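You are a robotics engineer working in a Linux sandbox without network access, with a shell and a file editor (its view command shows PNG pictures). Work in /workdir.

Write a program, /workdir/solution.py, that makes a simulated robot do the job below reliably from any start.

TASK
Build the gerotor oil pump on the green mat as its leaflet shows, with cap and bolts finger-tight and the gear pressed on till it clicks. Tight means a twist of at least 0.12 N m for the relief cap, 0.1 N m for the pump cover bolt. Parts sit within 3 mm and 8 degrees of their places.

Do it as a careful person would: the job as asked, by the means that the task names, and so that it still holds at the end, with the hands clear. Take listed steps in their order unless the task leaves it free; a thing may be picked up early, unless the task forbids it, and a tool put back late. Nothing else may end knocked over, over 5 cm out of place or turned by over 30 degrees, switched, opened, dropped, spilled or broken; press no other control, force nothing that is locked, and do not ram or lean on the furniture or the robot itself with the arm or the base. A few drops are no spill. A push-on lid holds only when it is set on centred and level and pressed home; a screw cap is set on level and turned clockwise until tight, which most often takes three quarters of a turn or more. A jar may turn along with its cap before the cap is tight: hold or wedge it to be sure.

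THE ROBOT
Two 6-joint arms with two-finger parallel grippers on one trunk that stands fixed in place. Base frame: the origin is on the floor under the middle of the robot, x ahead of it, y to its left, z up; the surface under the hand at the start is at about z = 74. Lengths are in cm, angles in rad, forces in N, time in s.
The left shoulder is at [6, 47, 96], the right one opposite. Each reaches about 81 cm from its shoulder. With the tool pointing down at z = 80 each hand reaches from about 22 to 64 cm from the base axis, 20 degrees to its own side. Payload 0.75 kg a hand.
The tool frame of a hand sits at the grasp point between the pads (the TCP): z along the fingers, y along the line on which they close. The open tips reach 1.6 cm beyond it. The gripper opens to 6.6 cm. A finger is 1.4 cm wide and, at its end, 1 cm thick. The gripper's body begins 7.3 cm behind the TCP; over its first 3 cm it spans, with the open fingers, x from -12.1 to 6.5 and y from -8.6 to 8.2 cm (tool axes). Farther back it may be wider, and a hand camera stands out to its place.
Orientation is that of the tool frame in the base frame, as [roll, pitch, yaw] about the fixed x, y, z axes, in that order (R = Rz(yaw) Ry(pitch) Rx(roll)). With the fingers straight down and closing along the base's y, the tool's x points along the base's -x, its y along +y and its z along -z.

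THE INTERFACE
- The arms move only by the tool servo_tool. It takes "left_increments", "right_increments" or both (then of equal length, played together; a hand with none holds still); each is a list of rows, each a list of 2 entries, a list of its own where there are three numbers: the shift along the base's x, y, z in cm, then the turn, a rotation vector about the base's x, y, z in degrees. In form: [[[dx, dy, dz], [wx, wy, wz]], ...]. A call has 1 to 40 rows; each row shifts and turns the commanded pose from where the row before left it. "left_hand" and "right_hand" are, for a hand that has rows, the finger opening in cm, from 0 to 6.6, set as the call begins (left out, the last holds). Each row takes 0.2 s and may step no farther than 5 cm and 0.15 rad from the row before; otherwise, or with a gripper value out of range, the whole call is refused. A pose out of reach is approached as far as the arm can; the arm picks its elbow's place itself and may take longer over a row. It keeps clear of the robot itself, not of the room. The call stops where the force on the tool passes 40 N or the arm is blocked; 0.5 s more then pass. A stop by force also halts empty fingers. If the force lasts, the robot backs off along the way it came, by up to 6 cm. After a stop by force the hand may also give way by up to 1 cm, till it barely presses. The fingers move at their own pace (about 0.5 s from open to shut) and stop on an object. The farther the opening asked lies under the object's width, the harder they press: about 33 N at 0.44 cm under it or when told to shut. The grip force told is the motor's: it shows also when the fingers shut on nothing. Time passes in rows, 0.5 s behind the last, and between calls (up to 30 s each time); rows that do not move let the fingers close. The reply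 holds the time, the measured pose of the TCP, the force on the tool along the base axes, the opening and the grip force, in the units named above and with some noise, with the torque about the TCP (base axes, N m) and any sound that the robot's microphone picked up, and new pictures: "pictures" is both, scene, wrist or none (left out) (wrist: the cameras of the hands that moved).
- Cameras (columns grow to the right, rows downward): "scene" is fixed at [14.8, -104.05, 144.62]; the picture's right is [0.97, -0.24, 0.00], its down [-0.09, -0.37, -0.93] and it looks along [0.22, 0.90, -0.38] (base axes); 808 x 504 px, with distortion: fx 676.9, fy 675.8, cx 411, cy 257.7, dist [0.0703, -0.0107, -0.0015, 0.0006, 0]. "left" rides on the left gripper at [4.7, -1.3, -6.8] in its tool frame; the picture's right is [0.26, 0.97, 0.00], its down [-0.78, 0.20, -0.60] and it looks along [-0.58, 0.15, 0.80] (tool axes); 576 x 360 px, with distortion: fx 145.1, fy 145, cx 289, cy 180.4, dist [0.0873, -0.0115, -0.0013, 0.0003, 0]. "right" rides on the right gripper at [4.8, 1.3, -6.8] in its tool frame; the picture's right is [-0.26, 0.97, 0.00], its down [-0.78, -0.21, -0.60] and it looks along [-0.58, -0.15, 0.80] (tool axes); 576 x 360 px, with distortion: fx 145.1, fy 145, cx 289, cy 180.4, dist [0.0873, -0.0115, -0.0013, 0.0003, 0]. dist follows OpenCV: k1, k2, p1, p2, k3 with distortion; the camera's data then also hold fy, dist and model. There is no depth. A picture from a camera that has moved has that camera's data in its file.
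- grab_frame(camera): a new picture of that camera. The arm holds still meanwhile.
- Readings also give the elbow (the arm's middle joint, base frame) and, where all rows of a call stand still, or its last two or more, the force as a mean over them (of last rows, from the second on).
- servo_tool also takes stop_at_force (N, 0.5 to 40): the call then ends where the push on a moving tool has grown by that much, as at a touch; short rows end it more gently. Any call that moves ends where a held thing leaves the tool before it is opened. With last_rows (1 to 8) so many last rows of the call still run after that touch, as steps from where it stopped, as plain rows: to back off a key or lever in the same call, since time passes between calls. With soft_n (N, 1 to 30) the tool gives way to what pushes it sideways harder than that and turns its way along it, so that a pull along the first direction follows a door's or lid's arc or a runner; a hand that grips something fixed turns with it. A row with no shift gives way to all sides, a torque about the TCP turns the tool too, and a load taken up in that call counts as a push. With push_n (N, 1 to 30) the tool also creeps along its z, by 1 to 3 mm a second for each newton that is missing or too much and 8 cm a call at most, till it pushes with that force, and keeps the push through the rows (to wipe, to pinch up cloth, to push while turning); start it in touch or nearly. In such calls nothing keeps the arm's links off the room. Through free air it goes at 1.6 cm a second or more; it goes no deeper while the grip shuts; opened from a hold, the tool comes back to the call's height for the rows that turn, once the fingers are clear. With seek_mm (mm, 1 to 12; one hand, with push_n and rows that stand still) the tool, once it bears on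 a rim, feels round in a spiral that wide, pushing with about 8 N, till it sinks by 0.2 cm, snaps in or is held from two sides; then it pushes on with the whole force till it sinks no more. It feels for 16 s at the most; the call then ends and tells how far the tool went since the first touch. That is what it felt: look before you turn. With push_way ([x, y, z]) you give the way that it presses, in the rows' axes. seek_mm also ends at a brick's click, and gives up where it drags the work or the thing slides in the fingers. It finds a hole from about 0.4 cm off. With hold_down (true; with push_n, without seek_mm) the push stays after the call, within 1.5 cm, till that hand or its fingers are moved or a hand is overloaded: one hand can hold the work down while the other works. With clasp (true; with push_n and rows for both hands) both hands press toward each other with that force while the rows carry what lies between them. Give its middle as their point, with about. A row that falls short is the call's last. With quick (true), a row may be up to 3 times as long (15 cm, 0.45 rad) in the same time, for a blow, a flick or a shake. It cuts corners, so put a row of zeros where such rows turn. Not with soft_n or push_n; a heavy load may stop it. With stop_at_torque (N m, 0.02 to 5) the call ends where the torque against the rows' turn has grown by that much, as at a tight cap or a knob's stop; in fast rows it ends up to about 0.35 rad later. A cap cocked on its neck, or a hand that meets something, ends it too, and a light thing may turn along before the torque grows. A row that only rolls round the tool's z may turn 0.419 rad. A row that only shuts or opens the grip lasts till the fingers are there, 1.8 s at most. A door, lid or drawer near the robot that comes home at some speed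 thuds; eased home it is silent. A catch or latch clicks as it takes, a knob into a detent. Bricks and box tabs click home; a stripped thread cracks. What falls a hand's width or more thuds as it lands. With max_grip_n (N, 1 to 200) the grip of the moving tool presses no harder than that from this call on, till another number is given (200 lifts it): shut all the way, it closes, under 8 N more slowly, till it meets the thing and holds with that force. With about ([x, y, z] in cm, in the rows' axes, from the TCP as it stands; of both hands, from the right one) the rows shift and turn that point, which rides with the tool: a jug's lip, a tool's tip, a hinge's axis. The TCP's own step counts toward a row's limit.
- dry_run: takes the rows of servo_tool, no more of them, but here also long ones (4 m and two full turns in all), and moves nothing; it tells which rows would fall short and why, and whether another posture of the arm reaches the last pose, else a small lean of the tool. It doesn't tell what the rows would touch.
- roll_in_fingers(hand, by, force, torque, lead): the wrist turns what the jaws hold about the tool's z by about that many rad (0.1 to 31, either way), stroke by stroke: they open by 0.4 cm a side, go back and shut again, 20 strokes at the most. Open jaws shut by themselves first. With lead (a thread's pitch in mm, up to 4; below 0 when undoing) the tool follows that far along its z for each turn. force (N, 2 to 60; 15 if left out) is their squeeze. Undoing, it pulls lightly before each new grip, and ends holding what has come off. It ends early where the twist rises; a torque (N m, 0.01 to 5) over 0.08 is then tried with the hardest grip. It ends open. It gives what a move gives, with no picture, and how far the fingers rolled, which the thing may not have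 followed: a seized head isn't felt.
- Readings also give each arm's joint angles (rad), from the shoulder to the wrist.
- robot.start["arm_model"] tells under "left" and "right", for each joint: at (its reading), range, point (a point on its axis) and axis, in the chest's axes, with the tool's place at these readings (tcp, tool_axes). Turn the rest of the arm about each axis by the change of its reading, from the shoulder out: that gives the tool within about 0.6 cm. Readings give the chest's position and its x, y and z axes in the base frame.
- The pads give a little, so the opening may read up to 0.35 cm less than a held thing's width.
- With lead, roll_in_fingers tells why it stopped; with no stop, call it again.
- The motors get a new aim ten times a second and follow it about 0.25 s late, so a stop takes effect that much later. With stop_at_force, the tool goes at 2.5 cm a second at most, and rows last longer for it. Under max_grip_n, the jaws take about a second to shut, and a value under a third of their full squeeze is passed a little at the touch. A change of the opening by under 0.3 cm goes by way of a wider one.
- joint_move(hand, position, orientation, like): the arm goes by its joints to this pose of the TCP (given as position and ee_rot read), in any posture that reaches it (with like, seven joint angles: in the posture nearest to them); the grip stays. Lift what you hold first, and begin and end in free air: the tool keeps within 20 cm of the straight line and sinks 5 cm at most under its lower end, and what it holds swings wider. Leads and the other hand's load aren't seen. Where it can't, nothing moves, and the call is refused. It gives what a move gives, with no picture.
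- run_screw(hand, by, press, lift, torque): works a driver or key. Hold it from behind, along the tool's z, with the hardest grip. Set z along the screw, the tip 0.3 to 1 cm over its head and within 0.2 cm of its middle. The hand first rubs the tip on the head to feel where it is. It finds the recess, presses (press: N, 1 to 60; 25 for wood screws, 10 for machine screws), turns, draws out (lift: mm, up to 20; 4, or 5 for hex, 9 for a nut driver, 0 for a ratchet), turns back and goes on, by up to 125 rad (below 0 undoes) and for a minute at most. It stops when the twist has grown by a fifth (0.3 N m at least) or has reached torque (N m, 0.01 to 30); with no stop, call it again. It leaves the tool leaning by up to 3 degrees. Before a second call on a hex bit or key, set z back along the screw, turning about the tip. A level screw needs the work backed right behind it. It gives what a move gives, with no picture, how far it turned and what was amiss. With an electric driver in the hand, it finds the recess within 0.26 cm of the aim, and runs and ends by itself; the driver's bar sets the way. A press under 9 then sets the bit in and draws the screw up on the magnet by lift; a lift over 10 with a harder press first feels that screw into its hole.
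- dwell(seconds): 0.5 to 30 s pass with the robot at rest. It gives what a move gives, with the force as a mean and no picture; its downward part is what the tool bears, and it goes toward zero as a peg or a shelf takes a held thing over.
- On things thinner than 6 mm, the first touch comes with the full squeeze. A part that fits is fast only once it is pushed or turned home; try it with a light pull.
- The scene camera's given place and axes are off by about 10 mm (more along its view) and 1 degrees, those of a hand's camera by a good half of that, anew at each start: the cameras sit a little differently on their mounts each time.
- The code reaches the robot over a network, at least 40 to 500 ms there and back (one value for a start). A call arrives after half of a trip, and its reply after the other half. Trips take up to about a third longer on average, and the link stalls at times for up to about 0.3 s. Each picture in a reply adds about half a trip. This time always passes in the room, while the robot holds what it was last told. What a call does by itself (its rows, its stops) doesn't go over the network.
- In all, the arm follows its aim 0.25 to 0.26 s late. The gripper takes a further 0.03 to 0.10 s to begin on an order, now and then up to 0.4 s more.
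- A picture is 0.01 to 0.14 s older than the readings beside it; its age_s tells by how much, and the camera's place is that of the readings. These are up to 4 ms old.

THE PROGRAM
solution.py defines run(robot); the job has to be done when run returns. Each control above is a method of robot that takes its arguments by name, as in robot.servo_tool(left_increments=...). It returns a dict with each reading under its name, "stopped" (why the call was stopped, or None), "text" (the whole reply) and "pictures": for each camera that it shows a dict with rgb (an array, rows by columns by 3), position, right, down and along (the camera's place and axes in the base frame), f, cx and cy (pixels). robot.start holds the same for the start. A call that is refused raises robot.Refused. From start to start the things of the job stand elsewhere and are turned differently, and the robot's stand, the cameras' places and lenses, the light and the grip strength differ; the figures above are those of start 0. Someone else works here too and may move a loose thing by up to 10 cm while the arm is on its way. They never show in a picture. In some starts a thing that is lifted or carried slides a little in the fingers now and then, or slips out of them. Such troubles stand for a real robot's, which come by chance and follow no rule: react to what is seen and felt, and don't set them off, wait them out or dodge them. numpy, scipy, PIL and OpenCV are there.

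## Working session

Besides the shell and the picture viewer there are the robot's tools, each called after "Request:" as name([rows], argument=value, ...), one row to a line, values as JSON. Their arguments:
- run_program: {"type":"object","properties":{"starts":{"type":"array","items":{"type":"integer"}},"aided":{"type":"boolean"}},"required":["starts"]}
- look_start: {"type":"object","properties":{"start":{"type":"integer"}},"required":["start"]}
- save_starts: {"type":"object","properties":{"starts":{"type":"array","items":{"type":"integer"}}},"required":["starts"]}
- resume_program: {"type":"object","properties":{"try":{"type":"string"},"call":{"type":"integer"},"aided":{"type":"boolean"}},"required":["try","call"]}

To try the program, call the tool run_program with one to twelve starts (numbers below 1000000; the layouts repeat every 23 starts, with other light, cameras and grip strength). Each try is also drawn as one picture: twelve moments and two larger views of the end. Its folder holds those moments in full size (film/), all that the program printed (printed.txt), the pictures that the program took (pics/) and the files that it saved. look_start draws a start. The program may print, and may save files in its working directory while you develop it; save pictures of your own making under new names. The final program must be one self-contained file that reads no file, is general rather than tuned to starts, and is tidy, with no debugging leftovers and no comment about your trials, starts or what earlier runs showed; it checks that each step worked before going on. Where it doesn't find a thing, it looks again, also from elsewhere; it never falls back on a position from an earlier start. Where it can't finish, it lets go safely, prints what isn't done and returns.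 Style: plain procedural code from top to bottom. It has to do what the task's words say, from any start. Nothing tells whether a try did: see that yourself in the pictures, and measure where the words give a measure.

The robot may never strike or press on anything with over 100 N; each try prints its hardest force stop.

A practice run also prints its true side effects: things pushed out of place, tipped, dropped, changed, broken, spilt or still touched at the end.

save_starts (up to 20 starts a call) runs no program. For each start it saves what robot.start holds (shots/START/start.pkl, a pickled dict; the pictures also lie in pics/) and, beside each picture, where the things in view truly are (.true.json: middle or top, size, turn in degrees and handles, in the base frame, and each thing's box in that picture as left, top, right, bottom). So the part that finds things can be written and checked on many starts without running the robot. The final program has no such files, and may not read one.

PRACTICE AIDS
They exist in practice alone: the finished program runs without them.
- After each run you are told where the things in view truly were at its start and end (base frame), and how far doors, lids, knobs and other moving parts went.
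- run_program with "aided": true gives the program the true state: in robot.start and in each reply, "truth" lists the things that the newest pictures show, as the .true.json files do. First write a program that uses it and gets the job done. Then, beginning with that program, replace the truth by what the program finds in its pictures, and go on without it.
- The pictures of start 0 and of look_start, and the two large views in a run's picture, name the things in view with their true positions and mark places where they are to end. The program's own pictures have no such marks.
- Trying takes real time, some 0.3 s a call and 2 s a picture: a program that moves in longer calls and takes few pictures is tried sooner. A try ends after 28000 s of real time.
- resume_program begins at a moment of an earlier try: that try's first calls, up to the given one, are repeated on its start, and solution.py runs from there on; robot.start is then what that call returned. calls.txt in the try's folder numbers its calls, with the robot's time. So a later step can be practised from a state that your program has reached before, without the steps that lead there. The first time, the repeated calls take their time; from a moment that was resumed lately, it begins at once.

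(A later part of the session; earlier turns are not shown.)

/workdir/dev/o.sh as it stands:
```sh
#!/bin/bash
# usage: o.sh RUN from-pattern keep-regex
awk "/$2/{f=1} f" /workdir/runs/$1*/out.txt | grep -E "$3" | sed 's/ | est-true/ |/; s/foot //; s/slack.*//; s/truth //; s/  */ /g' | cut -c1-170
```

```bash
cd /workdir; cat src/s6_move.py src/s7_plan.py
```

```text
# ---------------------------------------------------------------- moving an arm
# A joint follows its aim only outside a dead band. Its sag is the middle of that band, its slack the aim's place in it.

DOWN = np.diag([-1.0, 1.0, -1.0])
STIFFNESS = np.array([4300, 21000, 45000, 2000, 3700, 1900])
ROLL = np.eye(6)[5]
WIDE = 6.6


def drive(hand, path, opening=None, **options):
    """Leads the joints' aim along a path, one row for each of its points."""
    arm = world[hand]
    poses = [forward(arm["chain"], joints)[0] for joints in [arm["aim"], *path]]
    steps = [gap(pose, after).round(9) for pose, after in zip(poses, poses[1:])]
    rows = [[step[:3].tolist(), np.degrees(step[3:]).tolist()] for step in steps]
    if opening is not None:
        options[hand + "_hand"] = float(np.clip(opening, 0, WIDE))
    for first in range(0, len(rows), 40):
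        reply = world["robot"].servo_tool(**{hand + "_increments": rows[first:first + 40]}, **options)
        take_readings(reply)
        if reply["stopped"]:
            arm["aim"], arm["sag"] = arm["joints"], np.zeros(6)
            return reply
        arm["aim"] = path[min(first + 40, len(path)) - 1]
    return reply


def pause(hand, rows=1, opening=None, **options):
    return drive(hand, [world[hand]["aim"]] * rows, opening, **options)


def slack_of(hand):
    return world[hand]["aim"] - world[hand]["joints"] - world[hand]["sag"]


def tool_pose(tips, facing, tilt=0.0):
    """The tool with its fingertips at a point, its camera looking along a heading and its fingers tilted that way."""
    return frame(tips, turn(UP * facing) @ turn((0, -tilt, 0)) @ DOWN) @ frame(-TIP)


def facing_of(tool):
    return np.arctan2(-tool[0, 1], tool[1, 1])


def from_shoulder(hand, point):
    """How far a point lies from the shoulder, level, and along which heading."""
    x, y = point[:2] - world[hand]["chain"]["points"][1, :2]
    return np.hypot(x, y), np.arctan2(y, x)


def joints_for(hand, goal):
    """The readings at which the tool truly stands at the goal, or None if the arm can't get there."""
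    arm = world[hand]
    bearing = from_shoulder(hand, goal[:3, 3])[1]
    seed = np.array([-bearing, 0.7, 1.2, 0.0, 1.1, wrap(facing_of(goal) - bearing)])
    joints = solve_joints(arm["chain"], goal @ inverse(world["pose"][hand + " play"] @ world["pose"][hand]), seed)
    if joints is None:
        return None
    joints = joints - arm["error"]
    low, high = arm["chain"]["range"].T
    return joints if (joints > low + 0.08).all() and (joints < high - 0.05).all() else None


def turn_joints(hand, change, pace=2.5, free=True, **options):
    """Turns the joints by so much, taking up their slack first. A move in free air shows where their bands end."""
    arm = world[hand]
    start, way = arm["joints"], np.sign(change) * (np.abs(change) > 1e-4)
    first = arm["aim"] + way * np.maximum(0, 0.9 * arm["band"] - way * slack_of(hand))
    poses = [forward(arm["chain"], first + change * share)[0] for share in np.linspace(0, 1, 7)]
    steps = np.array([gap(pose, after) for pose, after in zip(poses, poses[1:])])
    count = int(6 * max(np.linalg.norm(steps[:, :3], axis=1).max() / pace, np.linalg.norm(steps[:, 3:], axis=1).max() / 0.1)) + 1
    reply = drive(hand, [first + change * row / count for row in range(int(count < 4), count + 1)], **options)
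    if reply["stopped"]:
        raise RuntimeError(f"the {hand} arm was stopped: {reply['stopped']}")
    if free:
        moved, slack, band = way * (arm["joints"] - start), slack_of(hand), arm["band"]
        trust = np.clip(moved / 0.05, 0.4, 1) * (moved > 0.004)
        surprise = slack - np.clip(slack + trust * (way * band - slack), -band, band)
        if np.abs(change).max() < 0.08:
            arm["band"] = np.clip(band + way * surprise / 2, 0.85 * BAND, 1.45 * BAND)
        arm["sag"] = arm["sag"] + surprise - way * (arm["band"] - band)
    return reply


def move(hand, goal, **options):
    joints = joints_for(hand, goal)
    if joints is None:
        raise RuntimeError(f"the {hand} arm can't reach a pose")
    return turn_joints(hand, joints - world[hand]["joints"], **options)


def miss_of(hand, goal, point=TIP):
    """The shift that a point of the tool lacks, and the turn that the tool lacks, to a goal."""
    return gap(where(hand) @ frame(point), goal @ frame(point))


def rates_at(hand, point=TIP):
    """The shift of a point of the tool, and the tool's turn, for a step of each joint."""
    pose, rates = forward(world[hand]["chain"], world[hand]["joints"] + world[hand]["error"])
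    rates[:3] += np.cross(rates[3:].T, pose[:3, :3] @ point).T
    return rates


def settle(hand, goal, point=TIP, tolerance=0.06, level=0.3, tries=5):
    """Creeps up on a goal in free air until a point of the tool is within the tolerance of its place sideways.
    The stickiest joints are left alone where the others can do without them, and the shoulder comes from above."""
    allowed = np.array([tolerance, tolerance, level, 0.022, 0.022, tolerance / 6])
    for _ in range(tries):
        miss = miss_of(hand, goal, point) / allowed
        if max(length(miss[:2]), np.abs(miss).max()) < 1:
            return
        rates = rates_at(hand, point) / allowed[:, None]
        change = np.linalg.solve(rates.T @ rates + np.eye(6), rates.T @ miss)
        for joint in (1, 2, 5, 3, 0):
            others = rates * (np.arange(6) != joint)
            without = np.linalg.solve(others.T @ others + np.eye(6), others.T @ miss)
            if length(others @ without - miss) < 0.75:
                rates, change = others, without
        if change[1] < -1e-4:
            turn_joints(hand, change + np.array([0, -0.025, 0, 0, 0.025, 0]))
            move(hand, goal, pace=0.6)
        else:
            turn_joints(hand, 0.85 * change)


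def pressure(hand):
    """With how many newtons the hand presses down, by how far its aim lies beyond the dead bands."""
    rates, slack, band = rates_at(hand)[2], slack_of(hand), world[hand]["band"]
    return -rates @ (slack - np.clip(slack, -band, band)) / (rates ** 2 / STIFFNESS).sum()


def pressing_aim(hand, force):
    """The aim at which the hand, where it stands, presses straight down with this force."""
    arm, rates = world[hand], rates_at(hand)[2]
    return arm["joints"] + arm["sag"] - force * rates / STIFFNESS - np.sign(force * rates) * arm["band"] * (np.abs(rates) > 12)


def press(hand, force):
    return drive(hand, np.linspace(world[hand]["aim"], pressing_aim(hand, force), 3 + int(force / 4))[1:])


def lower(hand, goal, point=TIP, force=4.0):
    """Goes down to a goal in short steps, or till it presses with this force. Tells how far it stays above the goal."""
    for _ in range(20):
        miss = miss_of(hand, goal, point)
        if miss[2] > -0.08 or pressure(hand) > force:
            break
        step = np.r_[0.8 * miss[:2], max(miss[2], -0.55), 0.3 * miss[3:5], 0.7 * miss[5]]
        turn_joints(hand, np.linalg.solve(rates_at(hand, point), step), pace=0.3, free=False)
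    return -miss_of(hand, goal, point)[2]


def picture_by(hand):
    return hand_view(hand, pause(hand, pictures="wrist"))


def look(hand):
    """Takes a picture with the hand's camera and tells which things it shows in their places."""
    view = picture_by(hand)
    return [name for name in THINGS if known(name) and measure(view, name)]
# ---------------------------------------------------------------- grips, reach and room

WRIST, REACH = 20.0, 59.0


def grips_of(name):
    """Ways to hold a part, in its own frame: where the fingertips go, the hand's facing, and the width."""
    kind = name.rstrip(" 12")
    if kind == "body":
        rims = [(angle, 4.0 - 2.865 - ECCENTRIC * np.cos(angle)) for angle in np.radians([-90, 40, 48, 56, 124, 132, 140])]
        return [(heading(angle) * (4.0 - width / 2) + UP * 1.6, angle + side * np.pi / 2, width)
                for angle, width in rims for side in (-1, 1)]
    height, width, facings = {
        "outer rotor": (0.6, 5.5, range(0, 360, 12)), "inner rotor": (2.1, 1.2, range(0, 360, 12)),
        "plunger": (0.65, 1.2, range(0, 360, 12)), "spring": (1.35, 1.1, range(0, 360, 12)),
        "gear": (1.05, 2.18, range(0, 360, 12)), "cap": (0.4, 2.17, range(0, 360, 60)), "bolt": (0.3, 1.3, range(0, 360, 60)),
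        "cover": (0.85, 2.76, [0, 70, 90, 110, 180, 250, 270, 290])}[kind]
    return [(UP * height, np.radians(facing), width) for facing in facings]


def grip_pose(pose, grip, tilt):
    """The tool's pose for a grip on an upright part. Tilted tips stand a little higher and farther on."""
    point, facing, _ = grip
    facing += yaw_of(pose)
    return tool_pose(carry(pose, point) + np.sin(tilt) * (0.3 * UP + 0.3 * heading(facing)), facing, tilt)


def opening_for(grip):
    return min(WIDE, grip[2] + 1.3)


def stretch_of(hand, tool):
    """How far the wrist is from the shoulder."""
    return length(carry(tool, -WRIST * UP) - world[hand]["chain"]["points"][1])


def raised(hand, tool, height):
    """The tool so much higher, and drawn toward the shoulder if it would be out of reach there."""
    tool = frame(UP * height) @ tool
    beyond = max(0.0, stretch_of(hand, tool) - REACH - 0.3)
    return frame(-1.1 * beyond * heading(from_shoulder(hand, tool[:3, 3])[1])) @ tool


def held_by(hand):
    return [name for name in THINGS if known(name) and world["parent"][name] == hand]


def obstacles(skip=()):
    """Points on everything that the gripper must not hit."""
    return np.vstack([world["walls"]] + [carry(where(name), shape_of(name)["edges"][::3, :3]) for name in THINGS
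                                         if known(name) and name not in skip and world["parent"][name] not in HANDS])


def room_round(tool, boxes, points):
    """The least distance from boxes in the tool's frame to the points, or from all but the fingers to the mat."""
    local = carry(inverse(tool), points)
    local = local[(np.abs(local - (0, 0, -6)) < 17).all(1), None]
    outside = np.maximum(np.maximum(boxes[:, :, 0] - local, local - boxes[:, :, 1]), 0)
    lowest = tool[2, 3] + (boxes[8:12] * tool[2, :3, None]).min(2).sum(1).min()
    return min(np.linalg.norm(outside, axis=2).min(initial=9), lowest - MAT)


def travel(hand, goal, opening=None):
    """Goes up, across and down to a pose in free air, no higher than it takes to clear everything on the way."""
    arm, start, points = world[hand], where(hand), obstacles()
    boxes = gripper_boxes(max(arm["opening"], opening or 0))
    for name in held_by(hand):
        outline = carry(world["pose"][name], shape_of(name)["edges"][:, :3])
        boxes = np.vstack([boxes, np.c_[outline.min(0), outline.max(0)][None]])
    for level in max(start[2, 3], goal[2, 3]) + np.arange(0, 14, 1.5):
        ends = [raised(hand, pose, level - pose[2, 3]) for pose in (start, goal)]
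        joints = [joints_for(hand, pose) for pose in ends]
        if joints[0] is None or joints[1] is None:
            continue
        if all(room_round(forward(arm["chain"], step + arm["error"])[0], boxes, points) > 1.5 for step in np.linspace(*joints, 16)):
            break
    if level > start[2, 3] + 0.5:
        move(hand, ends[0], pace=1.5)
    if level > goal[2, 3] + 0.5:
        move(hand, ends[1], opening=opening)
    move(hand, goal, pace=2.5 if level <= goal[2, 3] + 0.5 else 1.5, opening=opening)


def grip_choices(hand, name, tilts):
    """(cost, grip, tilt) for each grip with which the hand gets at the part, the best first."""
    pose, points, choices = where(name), obstacles([name] + ["rack"] * (name in RACKED)), []
    bearing = from_shoulder(hand, pose[:3, 3])[1]
    for grip in grips_of(name):
        aside = abs(wrap(grip[1] + yaw_of(pose) - bearing))
        for tilt in tilts:
            tool = grip_pose(pose, grip, tilt)
            if aside > (0.8 if tilt else 1.9) or stretch_of(hand, tool) > REACH:
                continue
            room = room_round(tool, gripper_boxes(opening_for(grip)), points)
            if room > 0.25:
                cost = 3 * tilt + 0.3 * aside + 0.5 / min(room, 2) + 0.1 * max(0, stretch_of(hand, tool) - 56)
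                choices.append((cost, grip, tilt))
    return sorted(choices, key=lambda choice: choice[0])
```

```bash
cd /workdir; dev/o.sh 016_start29 "== insert cap" "STOP|TEXT|stroke|final|creep|truth|z in body|ok" | head -70
```

```text
 cap [42.7, 11.1, 80.0] yaw 41.0 tilt 0 [79.1, 81.0] | [ 0.13 -0.02 -0.07] yaw 0.6 lean 0.4 
 body [45.1, 7.1, 76.0] yaw 30.0 tilt 0 [74.0, 78.1] | [ 0.08 -0.19 0.03] yaw -0.3 lean 0.1 
 cap [42.7, 11.2, 78.8] yaw 41.0 tilt 0 [77.8, 79.7] | [ 0.12 -0.05 -0.19] yaw 0.6 lean 0.1 
 body [45.1, 7.1, 76.0] yaw 30.0 tilt 0 [74.0, 78.1] | [ 0.08 -0.19 0.04] yaw -0.3 lean 0.1 
 stroke 0 dq [ 2. 6. -11. 1. 20. -2578.] tip [42.86 11.29 78.31] Fz -3.6 p 0.4 tw -0.017 lag 6 w 2.1
 cap [42.7, 11.3, 78.7] yaw -106.0 tilt 0 [77.8, 79.7] | [ 0.07 -0.01 -0.02] yaw -0.7 lean 0.1 
 body [45.1, 7.2, 76.0] yaw 30.0 tilt 0 [74.0, 78.1] | [ 0.1 -0.14 0.04] yaw -0.2 lean 0.1 
 z in body 3.74 miss [-0.16 0.18 0.04 0. 0.02 0.01] [-0.05 0.02 0.01]
 STOP 87 stopped in row 16 (left hand): the torque grew by the amount asked; the commanded pose is now the measured one
 stroke 1 dq [ 2. 6. -9. 10. 14. -3101.] tip [42.77 11.39 78.12] Fz 0.1 p 0.0 tw 0.045 lag -0 w 2.12
 cap [42.7, 11.4, 78.6] yaw 76.0 tilt 0 [77.7, 79.6] | [ 0.03 -0.03 0. ] yaw -0.4 lean 0.1 
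 body [45.1, 7.3, 76.0] yaw 30.0 tilt 0 [74.0, 78.1] | [ 0.1 -0.13 0.04] yaw 0.4 lean 0.1 
 z in body 3.66 miss [ 0.19 0.29 -0.5 -0.03 -0.03 -0. ] [ 0.02 0. -0.12]
 final tip [42.5 11.2 78.12] Fz 21.8 p 9.8 tw -0.072 lag -0 w 2.12
 creep -21 tip [42.5 11.21 78.12] Fz 22.2 p 10.3 tw -0.030 lag -1 w 2.11
 creep -30 tip [42.5 11.22 78.12] Fz 22.2 p 10.3 tw -0.131 lag 10 w 2.11
 creep -60 tip [42.49 11.22 78.11] Fz 21.2 p 10.4 tw -0.038 lag -0 w 2.11
 creep -69 tip [42.49 11.22 78.11] Fz 21.3 p 10.6 tw -0.139 lag 11 w 2.11
 creep -100 tip [42.48 11.23 78.11] Fz 22.0 p 10.3 tw -0.059 lag -0 w 2.11
 creep -107 tip [42.47 11.24 78.11] Fz 21.7 p 10.4 tw -0.130 lag 13 w 2.15
 creep -131 tip [42.47 11.24 78.11] Fz 22.1 p 10.7 tw -0.091 lag 9 w 2.12
 creep -157 tip [42.46 11.24 78.11] Fz 21.8 p 10.8 tw -0.027 lag 3 w 2.12
 cap [42.6, 11.5, 78.6] yaw 66.0 tilt 0 [77.7, 79.6] | [ 0.13 -0.13 0. ] yaw 9.6 lean 0.1 
 body [45.0, 7.3, 76.1] yaw 30.0 tilt 0 [74.0, 78.1] | [ 0.2 -0.13 -0.06] yaw 0.4 lean 0.1 
 cap [42.6, 11.5, 78.6] yaw 66.0 tilt 0 [77.7, 79.6] | [ 0.07 -0.08 -0.01] yaw -0.2 lean 0.1 
 body [45.0, 7.3, 76.0] yaw 30.0 tilt 0 [74.0, 78.1] | [ 0.14 -0.08 0.04] yaw 0.3 lean 0.1 
 z in body 3.65 miss [ 0.02 0.04 -0.02 0. 0.02 -0. ] [ 0.02 0.04 -0.02]
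 final tip [42.5 11.24 78.01] Fz 29.0 p 17.2 tw -0.013 lag 6 w 2.17
 creep -3 tip [42.5 11.25 77.99] Fz 27.7 p 17.1 tw -0.106 lag 17 w 2.16
 creep -37 tip [42.48 11.25 77.99] Fz 28.4 p 17.1 tw -0.005 lag 3 w 2.16
 creep -46 tip [42.48 11.26 77.98] Fz 26.3 p 17.0 tw -0.137 lag 13 w 2.16
 creep -65 tip [42.46 11.26 77.98] Fz 26.6 p 17.0 tw -0.054 lag 15 w 2.16
 creep -85 tip [42.46 11.28 77.97] Fz 26.9 p 17.0 tw -0.103 lag 15 w 2.16
 creep -108 tip [42.46 11.29 77.97] Fz 25.4 p 17.0 tw -0.123 lag 12 w 2.16
 creep -130 tip [42.45 11.29 77.97] Fz 25.6 p 17.0 tw -0.082 lag 10 w 2.16
 creep -153 tip [42.45 11.31 77.96] Fz 26.4 p 16.9 tw -0.037 lag 7 w 2.16
 cap [42.6, 11.5, 78.6] yaw 57.0 tilt 0 [77.7, 79.6] | [ 0.07 -0.08 -0.01] yaw 8.8 lean 0.1 
 body [45.0, 7.4, 76.1] yaw 30.0 tilt 0 [74.0, 78.1] | [ 0.14 -0.18 -0.06] yaw 0.3 lean 0.1 
 cap [42.6, 11.5, 78.6] yaw 57.0 tilt 0 [77.7, 79.6] | [ 0.05 -0.06 -0.01] yaw 0.4 lean 0.1 
 body [45.0, 7.4, 76.0] yaw 30.0 tilt 0 [74.0, 78.1] | [ 0.09 -0.18 0.05] yaw -0.1 lean 0.1 
 z in body 3.64 miss [ 0.01 0.02 0.16 -0. 0.04 0.01] [-0.03 0.05 -0.06]
 final tip [42.48 11.33 78.12] Fz 28.9 p 23.8 tw -0.020 lag -2 w 2.16
 creep -12 tip [42.46 11.31 78.08] Fz 29.9 p 23.5 tw -0.074 lag 6 w 2.16
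 creep -34 tip [42.46 11.33 78.06] Fz 29.1 p 23.4 tw -0.104 lag 5 w 2.16
 creep -54 tip [42.46 11.32 78.06] Fz 28.6 p 23.3 tw -0.093 lag 5 w 2.16
 creep -75 tip [42.46 11.33 78.03] Fz 28.4 p 23.2 tw -0.141 lag 3 w 2.11
 creep -89 tip [42.44 11.36 78.03] Fz 28.6 p 23.1 tw -0.094 lag 9 w 2.09
 creep -107 tip [42.44 11.37 78.01] Fz 28.7 p 23.0 tw -0.112 lag 11 w 2.1
 creep -130 tip [42.44 11.36 78.01] Fz 28.7 p 23.0 tw -0.084 lag 9 w 2.13
 creep -150 tip [42.44 11.37 78.01] Fz 29.3 p 23.0 tw -0.114 lag 8 w 2.13
 cap [42.6, 11.5, 78.6] yaw 50.0 tilt 0 [77.7, 79.6] | [ 0.05 -0.06 -0.01] yaw 7.4 lean 0.1 
 body [45.0, 7.4, 76.1] yaw 30.0 tilt 0 [74.0, 78.1] | [ 0.09 -0.18 -0.05] yaw -0.1 lean 0.1 
 cap [42.6, 11.5, 78.6] yaw 50.0 tilt 0 [77.7, 79.6] | [ 0.05 -0.05 -0.02] yaw -0.6 lean 0.1 
 body [45.0, 7.4, 76.0] yaw 30.0 tilt 0 [74.0, 78.1] | [ 0.09 -0.17 0.05] yaw -0.1 lean 0.1 
ok ['body', 'cover', 'rack', 'cap', 'inner rotor', 'bolt 1']
 cap [42.6, 11.5, 78.6] yaw 50.0 tilt 0 [77.7, 79.6] | [ 0.06 -0.06 -0.01] yaw -0.8 lean 0.1 
 body [45.0, 7.4, 76.0] yaw 30.0 tilt 0 [74.0, 78.1] | [ 0.09 -0.18 0.05] yaw -0.2 lean 0.1 
```

```bash
cd /workdir; dev/o.sh 016_start6 "== insert gear" "STOP|TEXT|stroke|final|creep|truth|z in body|ok|press|down|==" | head -80
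```

```text
== insert gear
 gear [45.6, 6.1, 82.2] yaw 110.0 tilt 1 [81.3, 83.2] | [ 0.3 -0.21 -0.1 ] yaw -0.1 lean 0.7 
 body [45.1, 7.0, 76.0] yaw 30.0 tilt 0 [74.0, 78.1] | [ 0.29 -0.23 0.03] yaw -0.4 lean 0.0 
 down -0.10 tip [45.75 5.99 80.04] Fz 3.3 p 0.8 tw -0.008 lag 3 w 2.01
 gear [45.5, 6.2, 79.9] yaw 111.0 tilt 1 [78.9, 80.8] | [ 0.31 -0.23 -0.15] yaw -1.0 lean 0.5 
 body [45.1, 7.0, 76.0] yaw 30.0 tilt 0 [74.0, 78.1] | [ 0.27 -0.24 0.03] yaw -0.6 lean 0.0 
 TEXT 200 heard: snap ['stopped', 'text', 'time', "left joints allow a turn about the tool's z of", 'heard', 'truth', 'pictures']
 press 5 tip [45.81 5.97 79.95] Fz 10.5 p 4.8 tw -0.022 lag -1 w 2.01
 gear [45.6, 6.2, 79.8] yaw 111.0 tilt 0 [78.9, 80.7] | [ 0.24 -0.24 -0.14] yaw -1.0 lean 0.4 
 press 10 tip [45.82 5.95 79.92] Fz 20.9 p 9.9 tw -0.007 lag -3 w 2.0
 gear [45.6, 6.2, 79.8] yaw 111.0 tilt 0 [78.9, 80.7] | [ 0.25 -0.24 -0.17] yaw -1.0 lean 0.4 
 press 15 tip [45.81 5.95 79.92] Fz 24.5 p 15.0 tw 0.021 lag 0 w 2.0
 gear [45.6, 6.2, 79.8] yaw 111.0 tilt 0 [78.9, 80.7] | [ 0.25 -0.25 -0.17] yaw -1.0 lean 0.3 
 press 20 tip [45.81 5.94 79.91] Fz 27.4 p 19.9 tw 0.021 lag -0 w 2.0
 gear [45.6, 6.2, 79.8] yaw 111.0 tilt 0 [78.9, 80.7] | [ 0.25 -0.26 -0.18] yaw -1.0 lean 0.4 
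 STOP 208 stopped in row 8 (left hand): the force on the tool passed its limit at 40 N (the readings are from after the 
 TEXT 208 stops so far: 1, the hardest at 40 N ['stopped', 'text', 'time', "left joints allow a turn about the tool's z of", 'stops so far', 'stopped in row 8 (left hand)
 press 25 tip [45.79 5.94 79.92] Fz -2.0 p 0.0 tw -0.009 lag -0 w 2.0
 TEXT 209 stops so far: 1, the hardest at 40 N ['stopped', 'text', 'time', "left joints allow a turn about the tool's z of", 'stops so far', 'truth', 'pictures']
 gear [45.6, 6.2, 79.8] yaw 111.0 tilt 0 [78.9, 80.7] | [ 0.24 -0.27 -0.17] yaw -1.0 lean 0.6 
 STOP 210 stopped in row 9 (left hand): the force on the tool passed its limit at 41 N (the readings are from after the 
 TEXT 210 stops so far: 2, the hardest at 41 N ['stopped', 'text', 'time', "left joints allow a turn about the tool's z of", 'stops so far', 'stopped in row 9 (left hand)
 press 30 tip [45.83 5.97 79.91] Fz -0.3 p 0.0 tw 0.013 lag -0 w 2.0
 TEXT 211 stops so far: 2, the hardest at 41 N ['stopped', 'text', 'time', "left joints allow a turn about the tool's z of", 'stops so far', 'truth', 'pictures']
 gear [45.6, 6.2, 79.8] yaw 111.0 tilt 0 [78.9, 80.7] | [ 0.27 -0.25 -0.17] yaw -0.8 lean 0.7 
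 TEXT 212 stops so far: 2, the hardest at 41 N ['stopped', 'text', 'time', "left joints allow a turn about the tool's z of", 'stops so far', 'truth', 'pictures']
 TEXT 213 stops so far: 2, the hardest at 41 N ['stopped', 'text', 'time', "left joints allow a turn about the tool's z of", 'stops so far', 'truth', 'pictures']
 TEXT 214 stops so far: 2, the hardest at 41 N ['stopped', 'text', 'time', "left joints allow a turn about the tool's z of", 'stops so far', 'truth', 'pictures']
 TEXT 215 stops so far: 2, the hardest at 41 N ['stopped', 'text', 'time', "left joints allow a turn about the tool's z of", 'stops so far', 'truth', 'pictures']
 TEXT 216 stops so far: 2, the hardest at 41 N ['stopped', 'text', 'time', "left joints allow a turn about the tool's z of", 'stops so far', 'truth', 'pictures']
 gear [45.6, 6.2, 79.8] yaw 111.0 tilt 0 [78.9, 80.7] | [ 0.24 -0.25 -0.18] yaw -0.5 lean 0.7 
 body [45.1, 7.0, 76.0] yaw 30.0 tilt 0 [74.0, 78.1] | [ 0.23 -0.25 0.03] yaw -0.9 lean 0.0 
== pick bolt 1
 TEXT 217 stops so far: 2, the hardest at 41 N ['stopped', 'text', 'time', "left joints allow a turn about the tool's z of", 'stops so far', 'truth', 'pictures']
 TEXT 218 stops so far: 2, the hardest at 41 N ['stopped', 'text', 'time', "left joints allow a turn about the tool's z of", 'stops so far', 'truth', 'pictures']
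 TEXT 219 stops so far: 2, the hardest at 41 N ['stopped', 'text', 'time', "left joints allow a turn about the tool's z of", 'stops so far', 'truth', 'pictures']
 TEXT 220 stops so far: 2, the hardest at 41 N ['stopped', 'text', 'time', "left joints allow a turn about the tool's z of", 'stops so far', 'truth', 'pictures']
 TEXT 221 stops so far: 2, the hardest at 41 N ['stopped', 'text', 'time', "left joints allow a turn about the tool's z of", 'stops so far', 'truth', 'pictures']
 TEXT 222 stops so far: 2, the hardest at 41 N ['stopped', 'text', 'time', "left joints allow a turn about the tool's z of", 'stops so far', 'truth', 'pictures']
 TEXT 223 stops so far: 2, the hardest at 41 N ['stopped', 'text', 'time', "left joints allow a turn about the tool's z of", 'stops so far', 'truth', 'pictures']
 TEXT 224 stops so far: 2, the hardest at 41 N ['stopped', 'text', 'time', "left joints allow a turn about the tool's z of", 'stops so far', 'truth', 'pictures']
 TEXT 225 stops so far: 2, the hardest at 41 N ['stopped', 'text', 'time', "left joints allow a turn about the tool's z of", 'stops so far', 'truth', 'pictures']
 TEXT 226 stops so far: 2, the hardest at 41 N ['stopped', 'text', 'time', "left joints allow a turn about the tool's z of", 'stops so far', 'truth', 'pictures']
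 TEXT 227 stops so far: 2, the hardest at 41 N ['stopped', 'text', 'time', "left joints allow a turn about the tool's z of", 'stops so far', 'truth', 'pictures']
 TEXT 228 stops so far: 2, the hardest at 41 N ['stopped', 'text', 'time', "left joints allow a turn about the tool's z of", 'stops so far', 'truth', 'pictures']
 TEXT 229 stops so far: 2, the hardest at 41 N ['stopped', 'text', 'time', "left joints allow a turn about the tool's z of", 'stops so far', 'truth', 'pictures']
 bolt 1 [32.5, 17.0, 75.8] yaw -90.0 tilt 0 [74.5, 77.1] | [ 0.01 -0.06 -0.02] yaw -0.0 lean 0.0 
 TEXT 230 stops so far: 2, the hardest at 41 N ['stopped', 'text', 'time', "left joints allow a turn about the tool's z of", 'stops so far', 'truth', 'pictures']
 TEXT 231 stops so far: 2, the hardest at 41 N ['stopped', 'text', 'time', "left joints allow a turn about the tool's z of", 'stops so far', 'truth', 'pictures']
 TEXT 232 stops so far: 2, the hardest at 41 N ['stopped', 'text', 'time', "left joints allow a turn about the tool's z of", 'stops so far', 'truth', 'pictures']
 TEXT 233 stops so far: 2, the hardest at 41 N ['stopped', 'text', 'time', "left joints allow a turn about the tool's z of", 'stops so far', 'truth', 'pictures']
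 TEXT 234 stops so far: 2, the hardest at 41 N ['stopped', 'text', 'time', "left joints allow a turn about the tool's z of", 'stops so far', 'truth', 'pictures']
 TEXT 235 stops so far: 2, the hardest at 41 N ['stopped', 'text', 'time', "left joints allow a turn about the tool's z of", 'stops so far', 'truth', 'pictures']
 bolt 1 [32.7, 16.9, 79.5] yaw -90.0 tilt 1 [78.2, 80.8] | [ 0.05 -0.15 -0.01] yaw 1.7 lean 0.2 
== insert bolt 1
 TEXT 236 stops so far: 2, the hardest at 41 N ['stopped', 'text', 'time', "left joints allow a turn about the tool's z of", 'stops so far', 'truth', 'pictures']
 TEXT 237 stops so far: 2, the hardest at 41 N ['stopped', 'text', 'time', "left joints allow a turn about the tool's z of", 'stops so far', 'truth', 'pictures']
 TEXT 238 stops so far: 2, the hardest at 41 N ['stopped', 'text', 'time', "left joints allow a turn about the tool's z of", 'stops so far', 'truth', 'pictures']
 TEXT 239 stops so far: 2, the hardest at 41 N ['stopped', 'text', 'time', "left joints allow a turn about the tool's z of", 'stops so far', 'truth', 'pictures']
 TEXT 240 stops so far: 2, the hardest at 41 N ['stopped', 'text', 'time', "left joints allow a turn about the tool's z of", 'stops so far', 'truth', 'pictures']
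 TEXT 241 stops so far: 2, the hardest at 41 N ['stopped', 'text', 'time', "left joints allow a turn about the tool's z of", 'stops so far', 'truth', 'pictures']
 TEXT 242 stops so far: 2, the hardest at 41 N ['stopped', 'text', 'time', "left joints allow a turn about the tool's z of", 'stops so far', 'truth', 'pictures']
 TEXT 243 stops so far: 2, the hardest at 41 N ['stopped', 'text', 'time', "left joints allow a turn about the tool's z of", 'stops so far', 'truth', 'pictures']
 TEXT 244 stops so far: 2, the hardest at 41 N ['stopped', 'text', 'time', "left joints allow a turn about the tool's z of", 'stops so far', 'truth', 'pictures']
 TEXT 245 stops so far: 2, the hardest at 41 N ['stopped', 'text', 'time', "left joints allow a turn about the tool's z of", 'stops so far', 'truth', 'pictures']
 TEXT 246 stops so far: 2, the hardest at 41 N ['stopped', 'text', 'time', "left joints allow a turn about the tool's z of", 'stops so far', 'truth', 'pictures']
 TEXT 247 stops so far: 2, the hardest at 41 N ['stopped', 'text', 'time', "left joints allow a turn about the tool's z of", 'stops so far', 'truth', 'pictures']
 TEXT 248 stops so far: 2, the hardest at 41 N ['stopped', 'text', 'time', "left joints allow a turn about the tool's z of", 'stops so far', 'truth', 'pictures']
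 TEXT 249 stops so far: 2, the hardest at 41 N ['stopped', 'text', 'time', "left joints allow a turn about the tool's z of", 'stops so far', 'truth', 'pictures']
 TEXT 250 stops so far: 2, the hardest at 41 N ['stopped', 'text', 'time', "left joints allow a turn about the tool's z of", 'stops so far', 'truth', 'pictures']
 bolt 1 [41.3, 3.7, 79.3] yaw -19.0 tilt 1 [78.0, 80.6] | [ 0.1 0.07 -0.06] yaw 1.3 lean 0.2 
 body [45.1, 7.0, 76.0] yaw 30.0 tilt 0 [74.0, 78.1] | [ 0.07 -0. 0.03] yaw -0.5 lean 0.0 
 TEXT 251 stops so far: 2, the hardest at 41 N ['stopped', 'text', 'time', "left joints allow a turn about the tool's z of", 'stops so far', 'truth', 'pictures']
 TEXT 252 stops so far: 2, the hardest at 41 N ['stopped', 'text', 'time', "left joints allow a turn about the tool's z of", 'stops so far', 'truth', 'pictures']
 TEXT 253 stops so far: 2, the hardest at 41 N ['stopped', 'text', 'time', "left joints allow a turn about the tool's z of", 'stops so far', 'truth', 'pictures']
 down 1.51 tip [41.41 3.5 79.16] Fz 13.7 p 5.4 tw -0.065 lag -3 w 1.53
 TEXT 254 stops so far: 2, the hardest at 41 N ['stopped', 'text', 'time', "left joints allow a turn about the tool's z of", 'stops so far', 'truth', 'pictures']
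 bolt 1 [41.5, 3.5, 78.8] yaw -19.0 tilt 4 [77.4, 80.1] | [ 0.11 0.05 -0.12] yaw 1.2 lean 1.6 
 body [45.1, 7.0, 76.0] yaw 30.0 tilt 0 [74.0, 78.1] | [ 0.07 -0.01 0.03] yaw -0.5 lean 0.0 
 TEXT 255 stops so far: 2, the hardest at 41 N ['stopped', 'text', 'time', "left joints allow a turn about the tool's z of", 'stops so far', 'truth', 'pictures']
```

```bash
cd /workdir; dev/o.sh 016_start6 "== pick bolt" "STOP|stroke|final|creep|truth|z in body|ok|press|down|==|shut|lift tip|miss|in hand" | grep -v "^ body" | head -70
```

```text
== pick bolt 1
 TEXT 217 stops so far: 2, the hardest at 41 N ['stopped', 'text', 'time', "left joints allow a turn about the tool's z of", 'stops so far', 'truth', 'pictures']
 TEXT 218 stops so far: 2, the hardest at 41 N ['stopped', 'text', 'time', "left joints allow a turn about the tool's z of", 'stops so far', 'truth', 'pictures']
 TEXT 219 stops so far: 2, the hardest at 41 N ['stopped', 'text', 'time', "left joints allow a turn about the tool's z of", 'stops so far', 'truth', 'pictures']
 TEXT 220 stops so far: 2, the hardest at 41 N ['stopped', 'text', 'time', "left joints allow a turn about the tool's z of", 'stops so far', 'truth', 'pictures']
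 TEXT 221 stops so far: 2, the hardest at 41 N ['stopped', 'text', 'time', "left joints allow a turn about the tool's z of", 'stops so far', 'truth', 'pictures']
 TEXT 222 stops so far: 2, the hardest at 41 N ['stopped', 'text', 'time', "left joints allow a turn about the tool's z of", 'stops so far', 'truth', 'pictures']
 TEXT 223 stops so far: 2, the hardest at 41 N ['stopped', 'text', 'time', "left joints allow a turn about the tool's z of", 'stops so far', 'truth', 'pictures']
 TEXT 224 stops so far: 2, the hardest at 41 N ['stopped', 'text', 'time', "left joints allow a turn about the tool's z of", 'stops so far', 'truth', 'pictures']
 TEXT 225 stops so far: 2, the hardest at 41 N ['stopped', 'text', 'time', "left joints allow a turn about the tool's z of", 'stops so far', 'truth', 'pictures']
 TEXT 226 stops so far: 2, the hardest at 41 N ['stopped', 'text', 'time', "left joints allow a turn about the tool's z of", 'stops so far', 'truth', 'pictures']
 TEXT 227 stops so far: 2, the hardest at 41 N ['stopped', 'text', 'time', "left joints allow a turn about the tool's z of", 'stops so far', 'truth', 'pictures']
left -0.039425039462216205 miss [-0.03 -0.02 0.04 0. -0. -0.01]
 TEXT 228 stops so far: 2, the hardest at 41 N ['stopped', 'text', 'time', "left joints allow a turn about the tool's z of", 'stops so far', 'truth', 'pictures']
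 TEXT 229 stops so far: 2, the hardest at 41 N ['stopped', 'text', 'time', "left joints allow a turn about the tool's z of", 'stops so far', 'truth', 'pictures']
miss [-0.03 0.07 0.04 0. -0.01 -0.01]
 bolt 1 [32.5, 17.0, 75.8] yaw -90.0 tilt 0 [74.5, 77.1] | [ 0.01 -0.06 -0.02] yaw -0.0 lean 0.0 
 TEXT 230 stops so far: 2, the hardest at 41 N ['stopped', 'text', 'time', "left joints allow a turn about the tool's z of", 'stops so far', 'truth', 'pictures']
 shut tip [32.45 17.06 76.24] Fz 0.1 p -0.0 tw 0.053 lag 1 w 1.52
 TEXT 231 stops so far: 2, the hardest at 41 N ['stopped', 'text', 'time', "left joints allow a turn about the tool's z of", 'stops so far', 'truth', 'pictures']
 in hand bolt 1 [0.01 0.02 1.94] axis [-0.01 -0.01 -1. ]
 TEXT 232 stops so far: 2, the hardest at 41 N ['stopped', 'text', 'time', "left joints allow a turn about the tool's z of", 'stops so far', 'truth', 'pictures']
 lift miss [-0.02 0.02 -0.32]
 TEXT 233 stops so far: 2, the hardest at 41 N ['stopped', 'text', 'time', "left joints allow a turn about the tool's z of", 'stops so far', 'truth', 'pictures']
 lift miss [-0.15 0.13 -0.23]
 TEXT 234 stops so far: 2, the hardest at 41 N ['stopped', 'text', 'time', "left joints allow a turn about the tool's z of", 'stops so far', 'truth', 'pictures']
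 lift miss [-0.1 0.09 -0.11]
 lift tip [32.54 16.99 79.85] Fz -8.5 p 0.0 tw -0.023 lag -4 w 1.52
 TEXT 235 stops so far: 2, the hardest at 41 N ['stopped', 'text', 'time', "left joints allow a turn about the tool's z of", 'stops so far', 'truth', 'pictures']
 in hand bolt 1 [-0.02 0.03 1.95] axis [-0.01 -0.01 -1. ]
 bolt 1 [32.7, 16.9, 79.5] yaw -90.0 tilt 1 [78.2, 80.8] | [ 0.05 -0.15 -0.01] yaw 1.7 lean 0.2 
== insert bolt 1
 TEXT 236 stops so far: 2, the hardest at 41 N ['stopped', 'text', 'time', "left joints allow a turn about the tool's z of", 'stops so far', 'truth', 'pictures']
 TEXT 237 stops so far: 2, the hardest at 41 N ['stopped', 'text', 'time', "left joints allow a turn about the tool's z of", 'stops so far', 'truth', 'pictures']
 TEXT 238 stops so far: 2, the hardest at 41 N ['stopped', 'text', 'time', "left joints allow a turn about the tool's z of", 'stops so far', 'truth', 'pictures']
 TEXT 239 stops so far: 2, the hardest at 41 N ['stopped', 'text', 'time', "left joints allow a turn about the tool's z of", 'stops so far', 'truth', 'pictures']
 TEXT 240 stops so far: 2, the hardest at 41 N ['stopped', 'text', 'time', "left joints allow a turn about the tool's z of", 'stops so far', 'truth', 'pictures']
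 TEXT 241 stops so far: 2, the hardest at 41 N ['stopped', 'text', 'time', "left joints allow a turn about the tool's z of", 'stops so far', 'truth', 'pictures']
 TEXT 242 stops so far: 2, the hardest at 41 N ['stopped', 'text', 'time', "left joints allow a turn about the tool's z of", 'stops so far', 'truth', 'pictures']
 TEXT 243 stops so far: 2, the hardest at 41 N ['stopped', 'text', 'time', "left joints allow a turn about the tool's z of", 'stops so far', 'truth', 'pictures']
 TEXT 244 stops so far: 2, the hardest at 41 N ['stopped', 'text', 'time', "left joints allow a turn about the tool's z of", 'stops so far', 'truth', 'pictures']
 TEXT 245 stops so far: 2, the hardest at 41 N ['stopped', 'text', 'time', "left joints allow a turn about the tool's z of", 'stops so far', 'truth', 'pictures']
 TEXT 246 stops so far: 2, the hardest at 41 N ['stopped', 'text', 'time', "left joints allow a turn about the tool's z of", 'stops so far', 'truth', 'pictures']
miss [-0.09 -0.23 -0.21 -0. 0. 0. ]
 TEXT 247 stops so far: 2, the hardest at 41 N ['stopped', 'text', 'time', "left joints allow a turn about the tool's z of", 'stops so far', 'truth', 'pictures']
 TEXT 248 stops so far: 2, the hardest at 41 N ['stopped', 'text', 'time', "left joints allow a turn about the tool's z of", 'stops so far', 'truth', 'pictures']
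 TEXT 249 stops so far: 2, the hardest at 41 N ['stopped', 'text', 'time', "left joints allow a turn about the tool's z of", 'stops so far', 'truth', 'pictures']
 TEXT 250 stops so far: 2, the hardest at 41 N ['stopped', 'text', 'time', "left joints allow a turn about the tool's z of", 'stops so far', 'truth', 'pictures']
miss [-0.02 -0.02 -0.18 0. 0. 0. ]
 in hand bolt 1 [-0.03 0.04 1.97] axis [-0.01 -0.01 -1. ]
 bolt 1 [41.3, 3.7, 79.3] yaw -19.0 tilt 1 [78.0, 80.6] | [ 0.1 0.07 -0.06] yaw 1.3 lean 0.2 
 TEXT 251 stops so far: 2, the hardest at 41 N ['stopped', 'text', 'time', "left joints allow a turn about the tool's z of", 'stops so far', 'truth', 'pictures']
 TEXT 252 stops so far: 2, the hardest at 41 N ['stopped', 'text', 'time', "left joints allow a turn about the tool's z of", 'stops so far', 'truth', 'pictures']
 TEXT 253 stops so far: 2, the hardest at 41 N ['stopped', 'text', 'time', "left joints allow a turn about the tool's z of", 'stops so far', 'truth', 'pictures']
 down 1.51 tip [41.41 3.5 79.16] Fz 13.7 p 5.4 tw -0.065 lag -3 w 1.53
 TEXT 254 stops so far: 2, the hardest at 41 N ['stopped', 'text', 'time', "left joints allow a turn about the tool's z of", 'stops so far', 'truth', 'pictures']
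miss [-0.25 0.21 -1.52 0.02 0.02 -0. ]
 bolt 1 [41.5, 3.5, 78.8] yaw -19.0 tilt 4 [77.4, 80.1] | [ 0.11 0.05 -0.12] yaw 1.2 lean 1.6 
 TEXT 255 stops so far: 2, the hardest at 41 N ['stopped', 'text', 'time', "left joints allow a turn about the tool's z of", 'stops so far', 'truth', 'pictures']
 TEXT 256 stops so far: 2, the hardest at 41 N ['stopped', 'text', 'time', "left joints allow a turn about the tool's z of", 'stops so far', 'truth', 'pictures']
 TEXT 257 stops so far: 2, the hardest at 41 N ['stopped', 'text', 'time', "left joints allow a turn about the tool's z of", 'stops so far', 'truth', 'pictures']
 TEXT 258 stops so far: 2, the hardest at 41 N ['stopped', 'text', 'time', "left joints allow a turn about the tool's z of", 'stops so far', 'truth', 'pictures']
 TEXT 259 stops so far: 2, the hardest at 41 N ['stopped', 'text', 'time', "left joints allow a turn about the tool's z of", 'stops so far', 'truth', 'pictures']
 TEXT 260 stops so far: 2, the hardest at 41 N ['stopped', 'text', 'time', "left joints allow a turn about the tool's z of", 'stops so far', 'truth', 'pictures']
 TEXT 261 stops so far: 2, the hardest at 41 N ['stopped', 'text', 'time', "left joints allow a turn about the tool's z of", 'stops so far', 'truth', 'pictures']
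 TEXT 262 stops so far: 2, the hardest at 41 N ['stopped', 'text', 'time', "left joints allow a turn about the tool's z of", 'stops so far', 'truth', 'pictures']
miss [-0.17 0.19 0.06 -0. -0. 0. ]
 TEXT 263 stops so far: 2, the hardest at 41 N ['stopped', 'text', 'time', "left joints allow a turn about the tool's z of", 'stops so far', 'truth', 'pictures']
 TEXT 264 stops so far: 2, the hardest at 41 N ['stopped', 'text', 'time', "left joints allow a turn about the tool's z of", 'stops so far', 'truth', 'pictures']
 TEXT 265 stops so far: 2, the hardest at 41 N ['stopped', 'text', 'time', "left joints allow a turn about the tool's z of", 'stops so far', 'truth', 'pictures']
```

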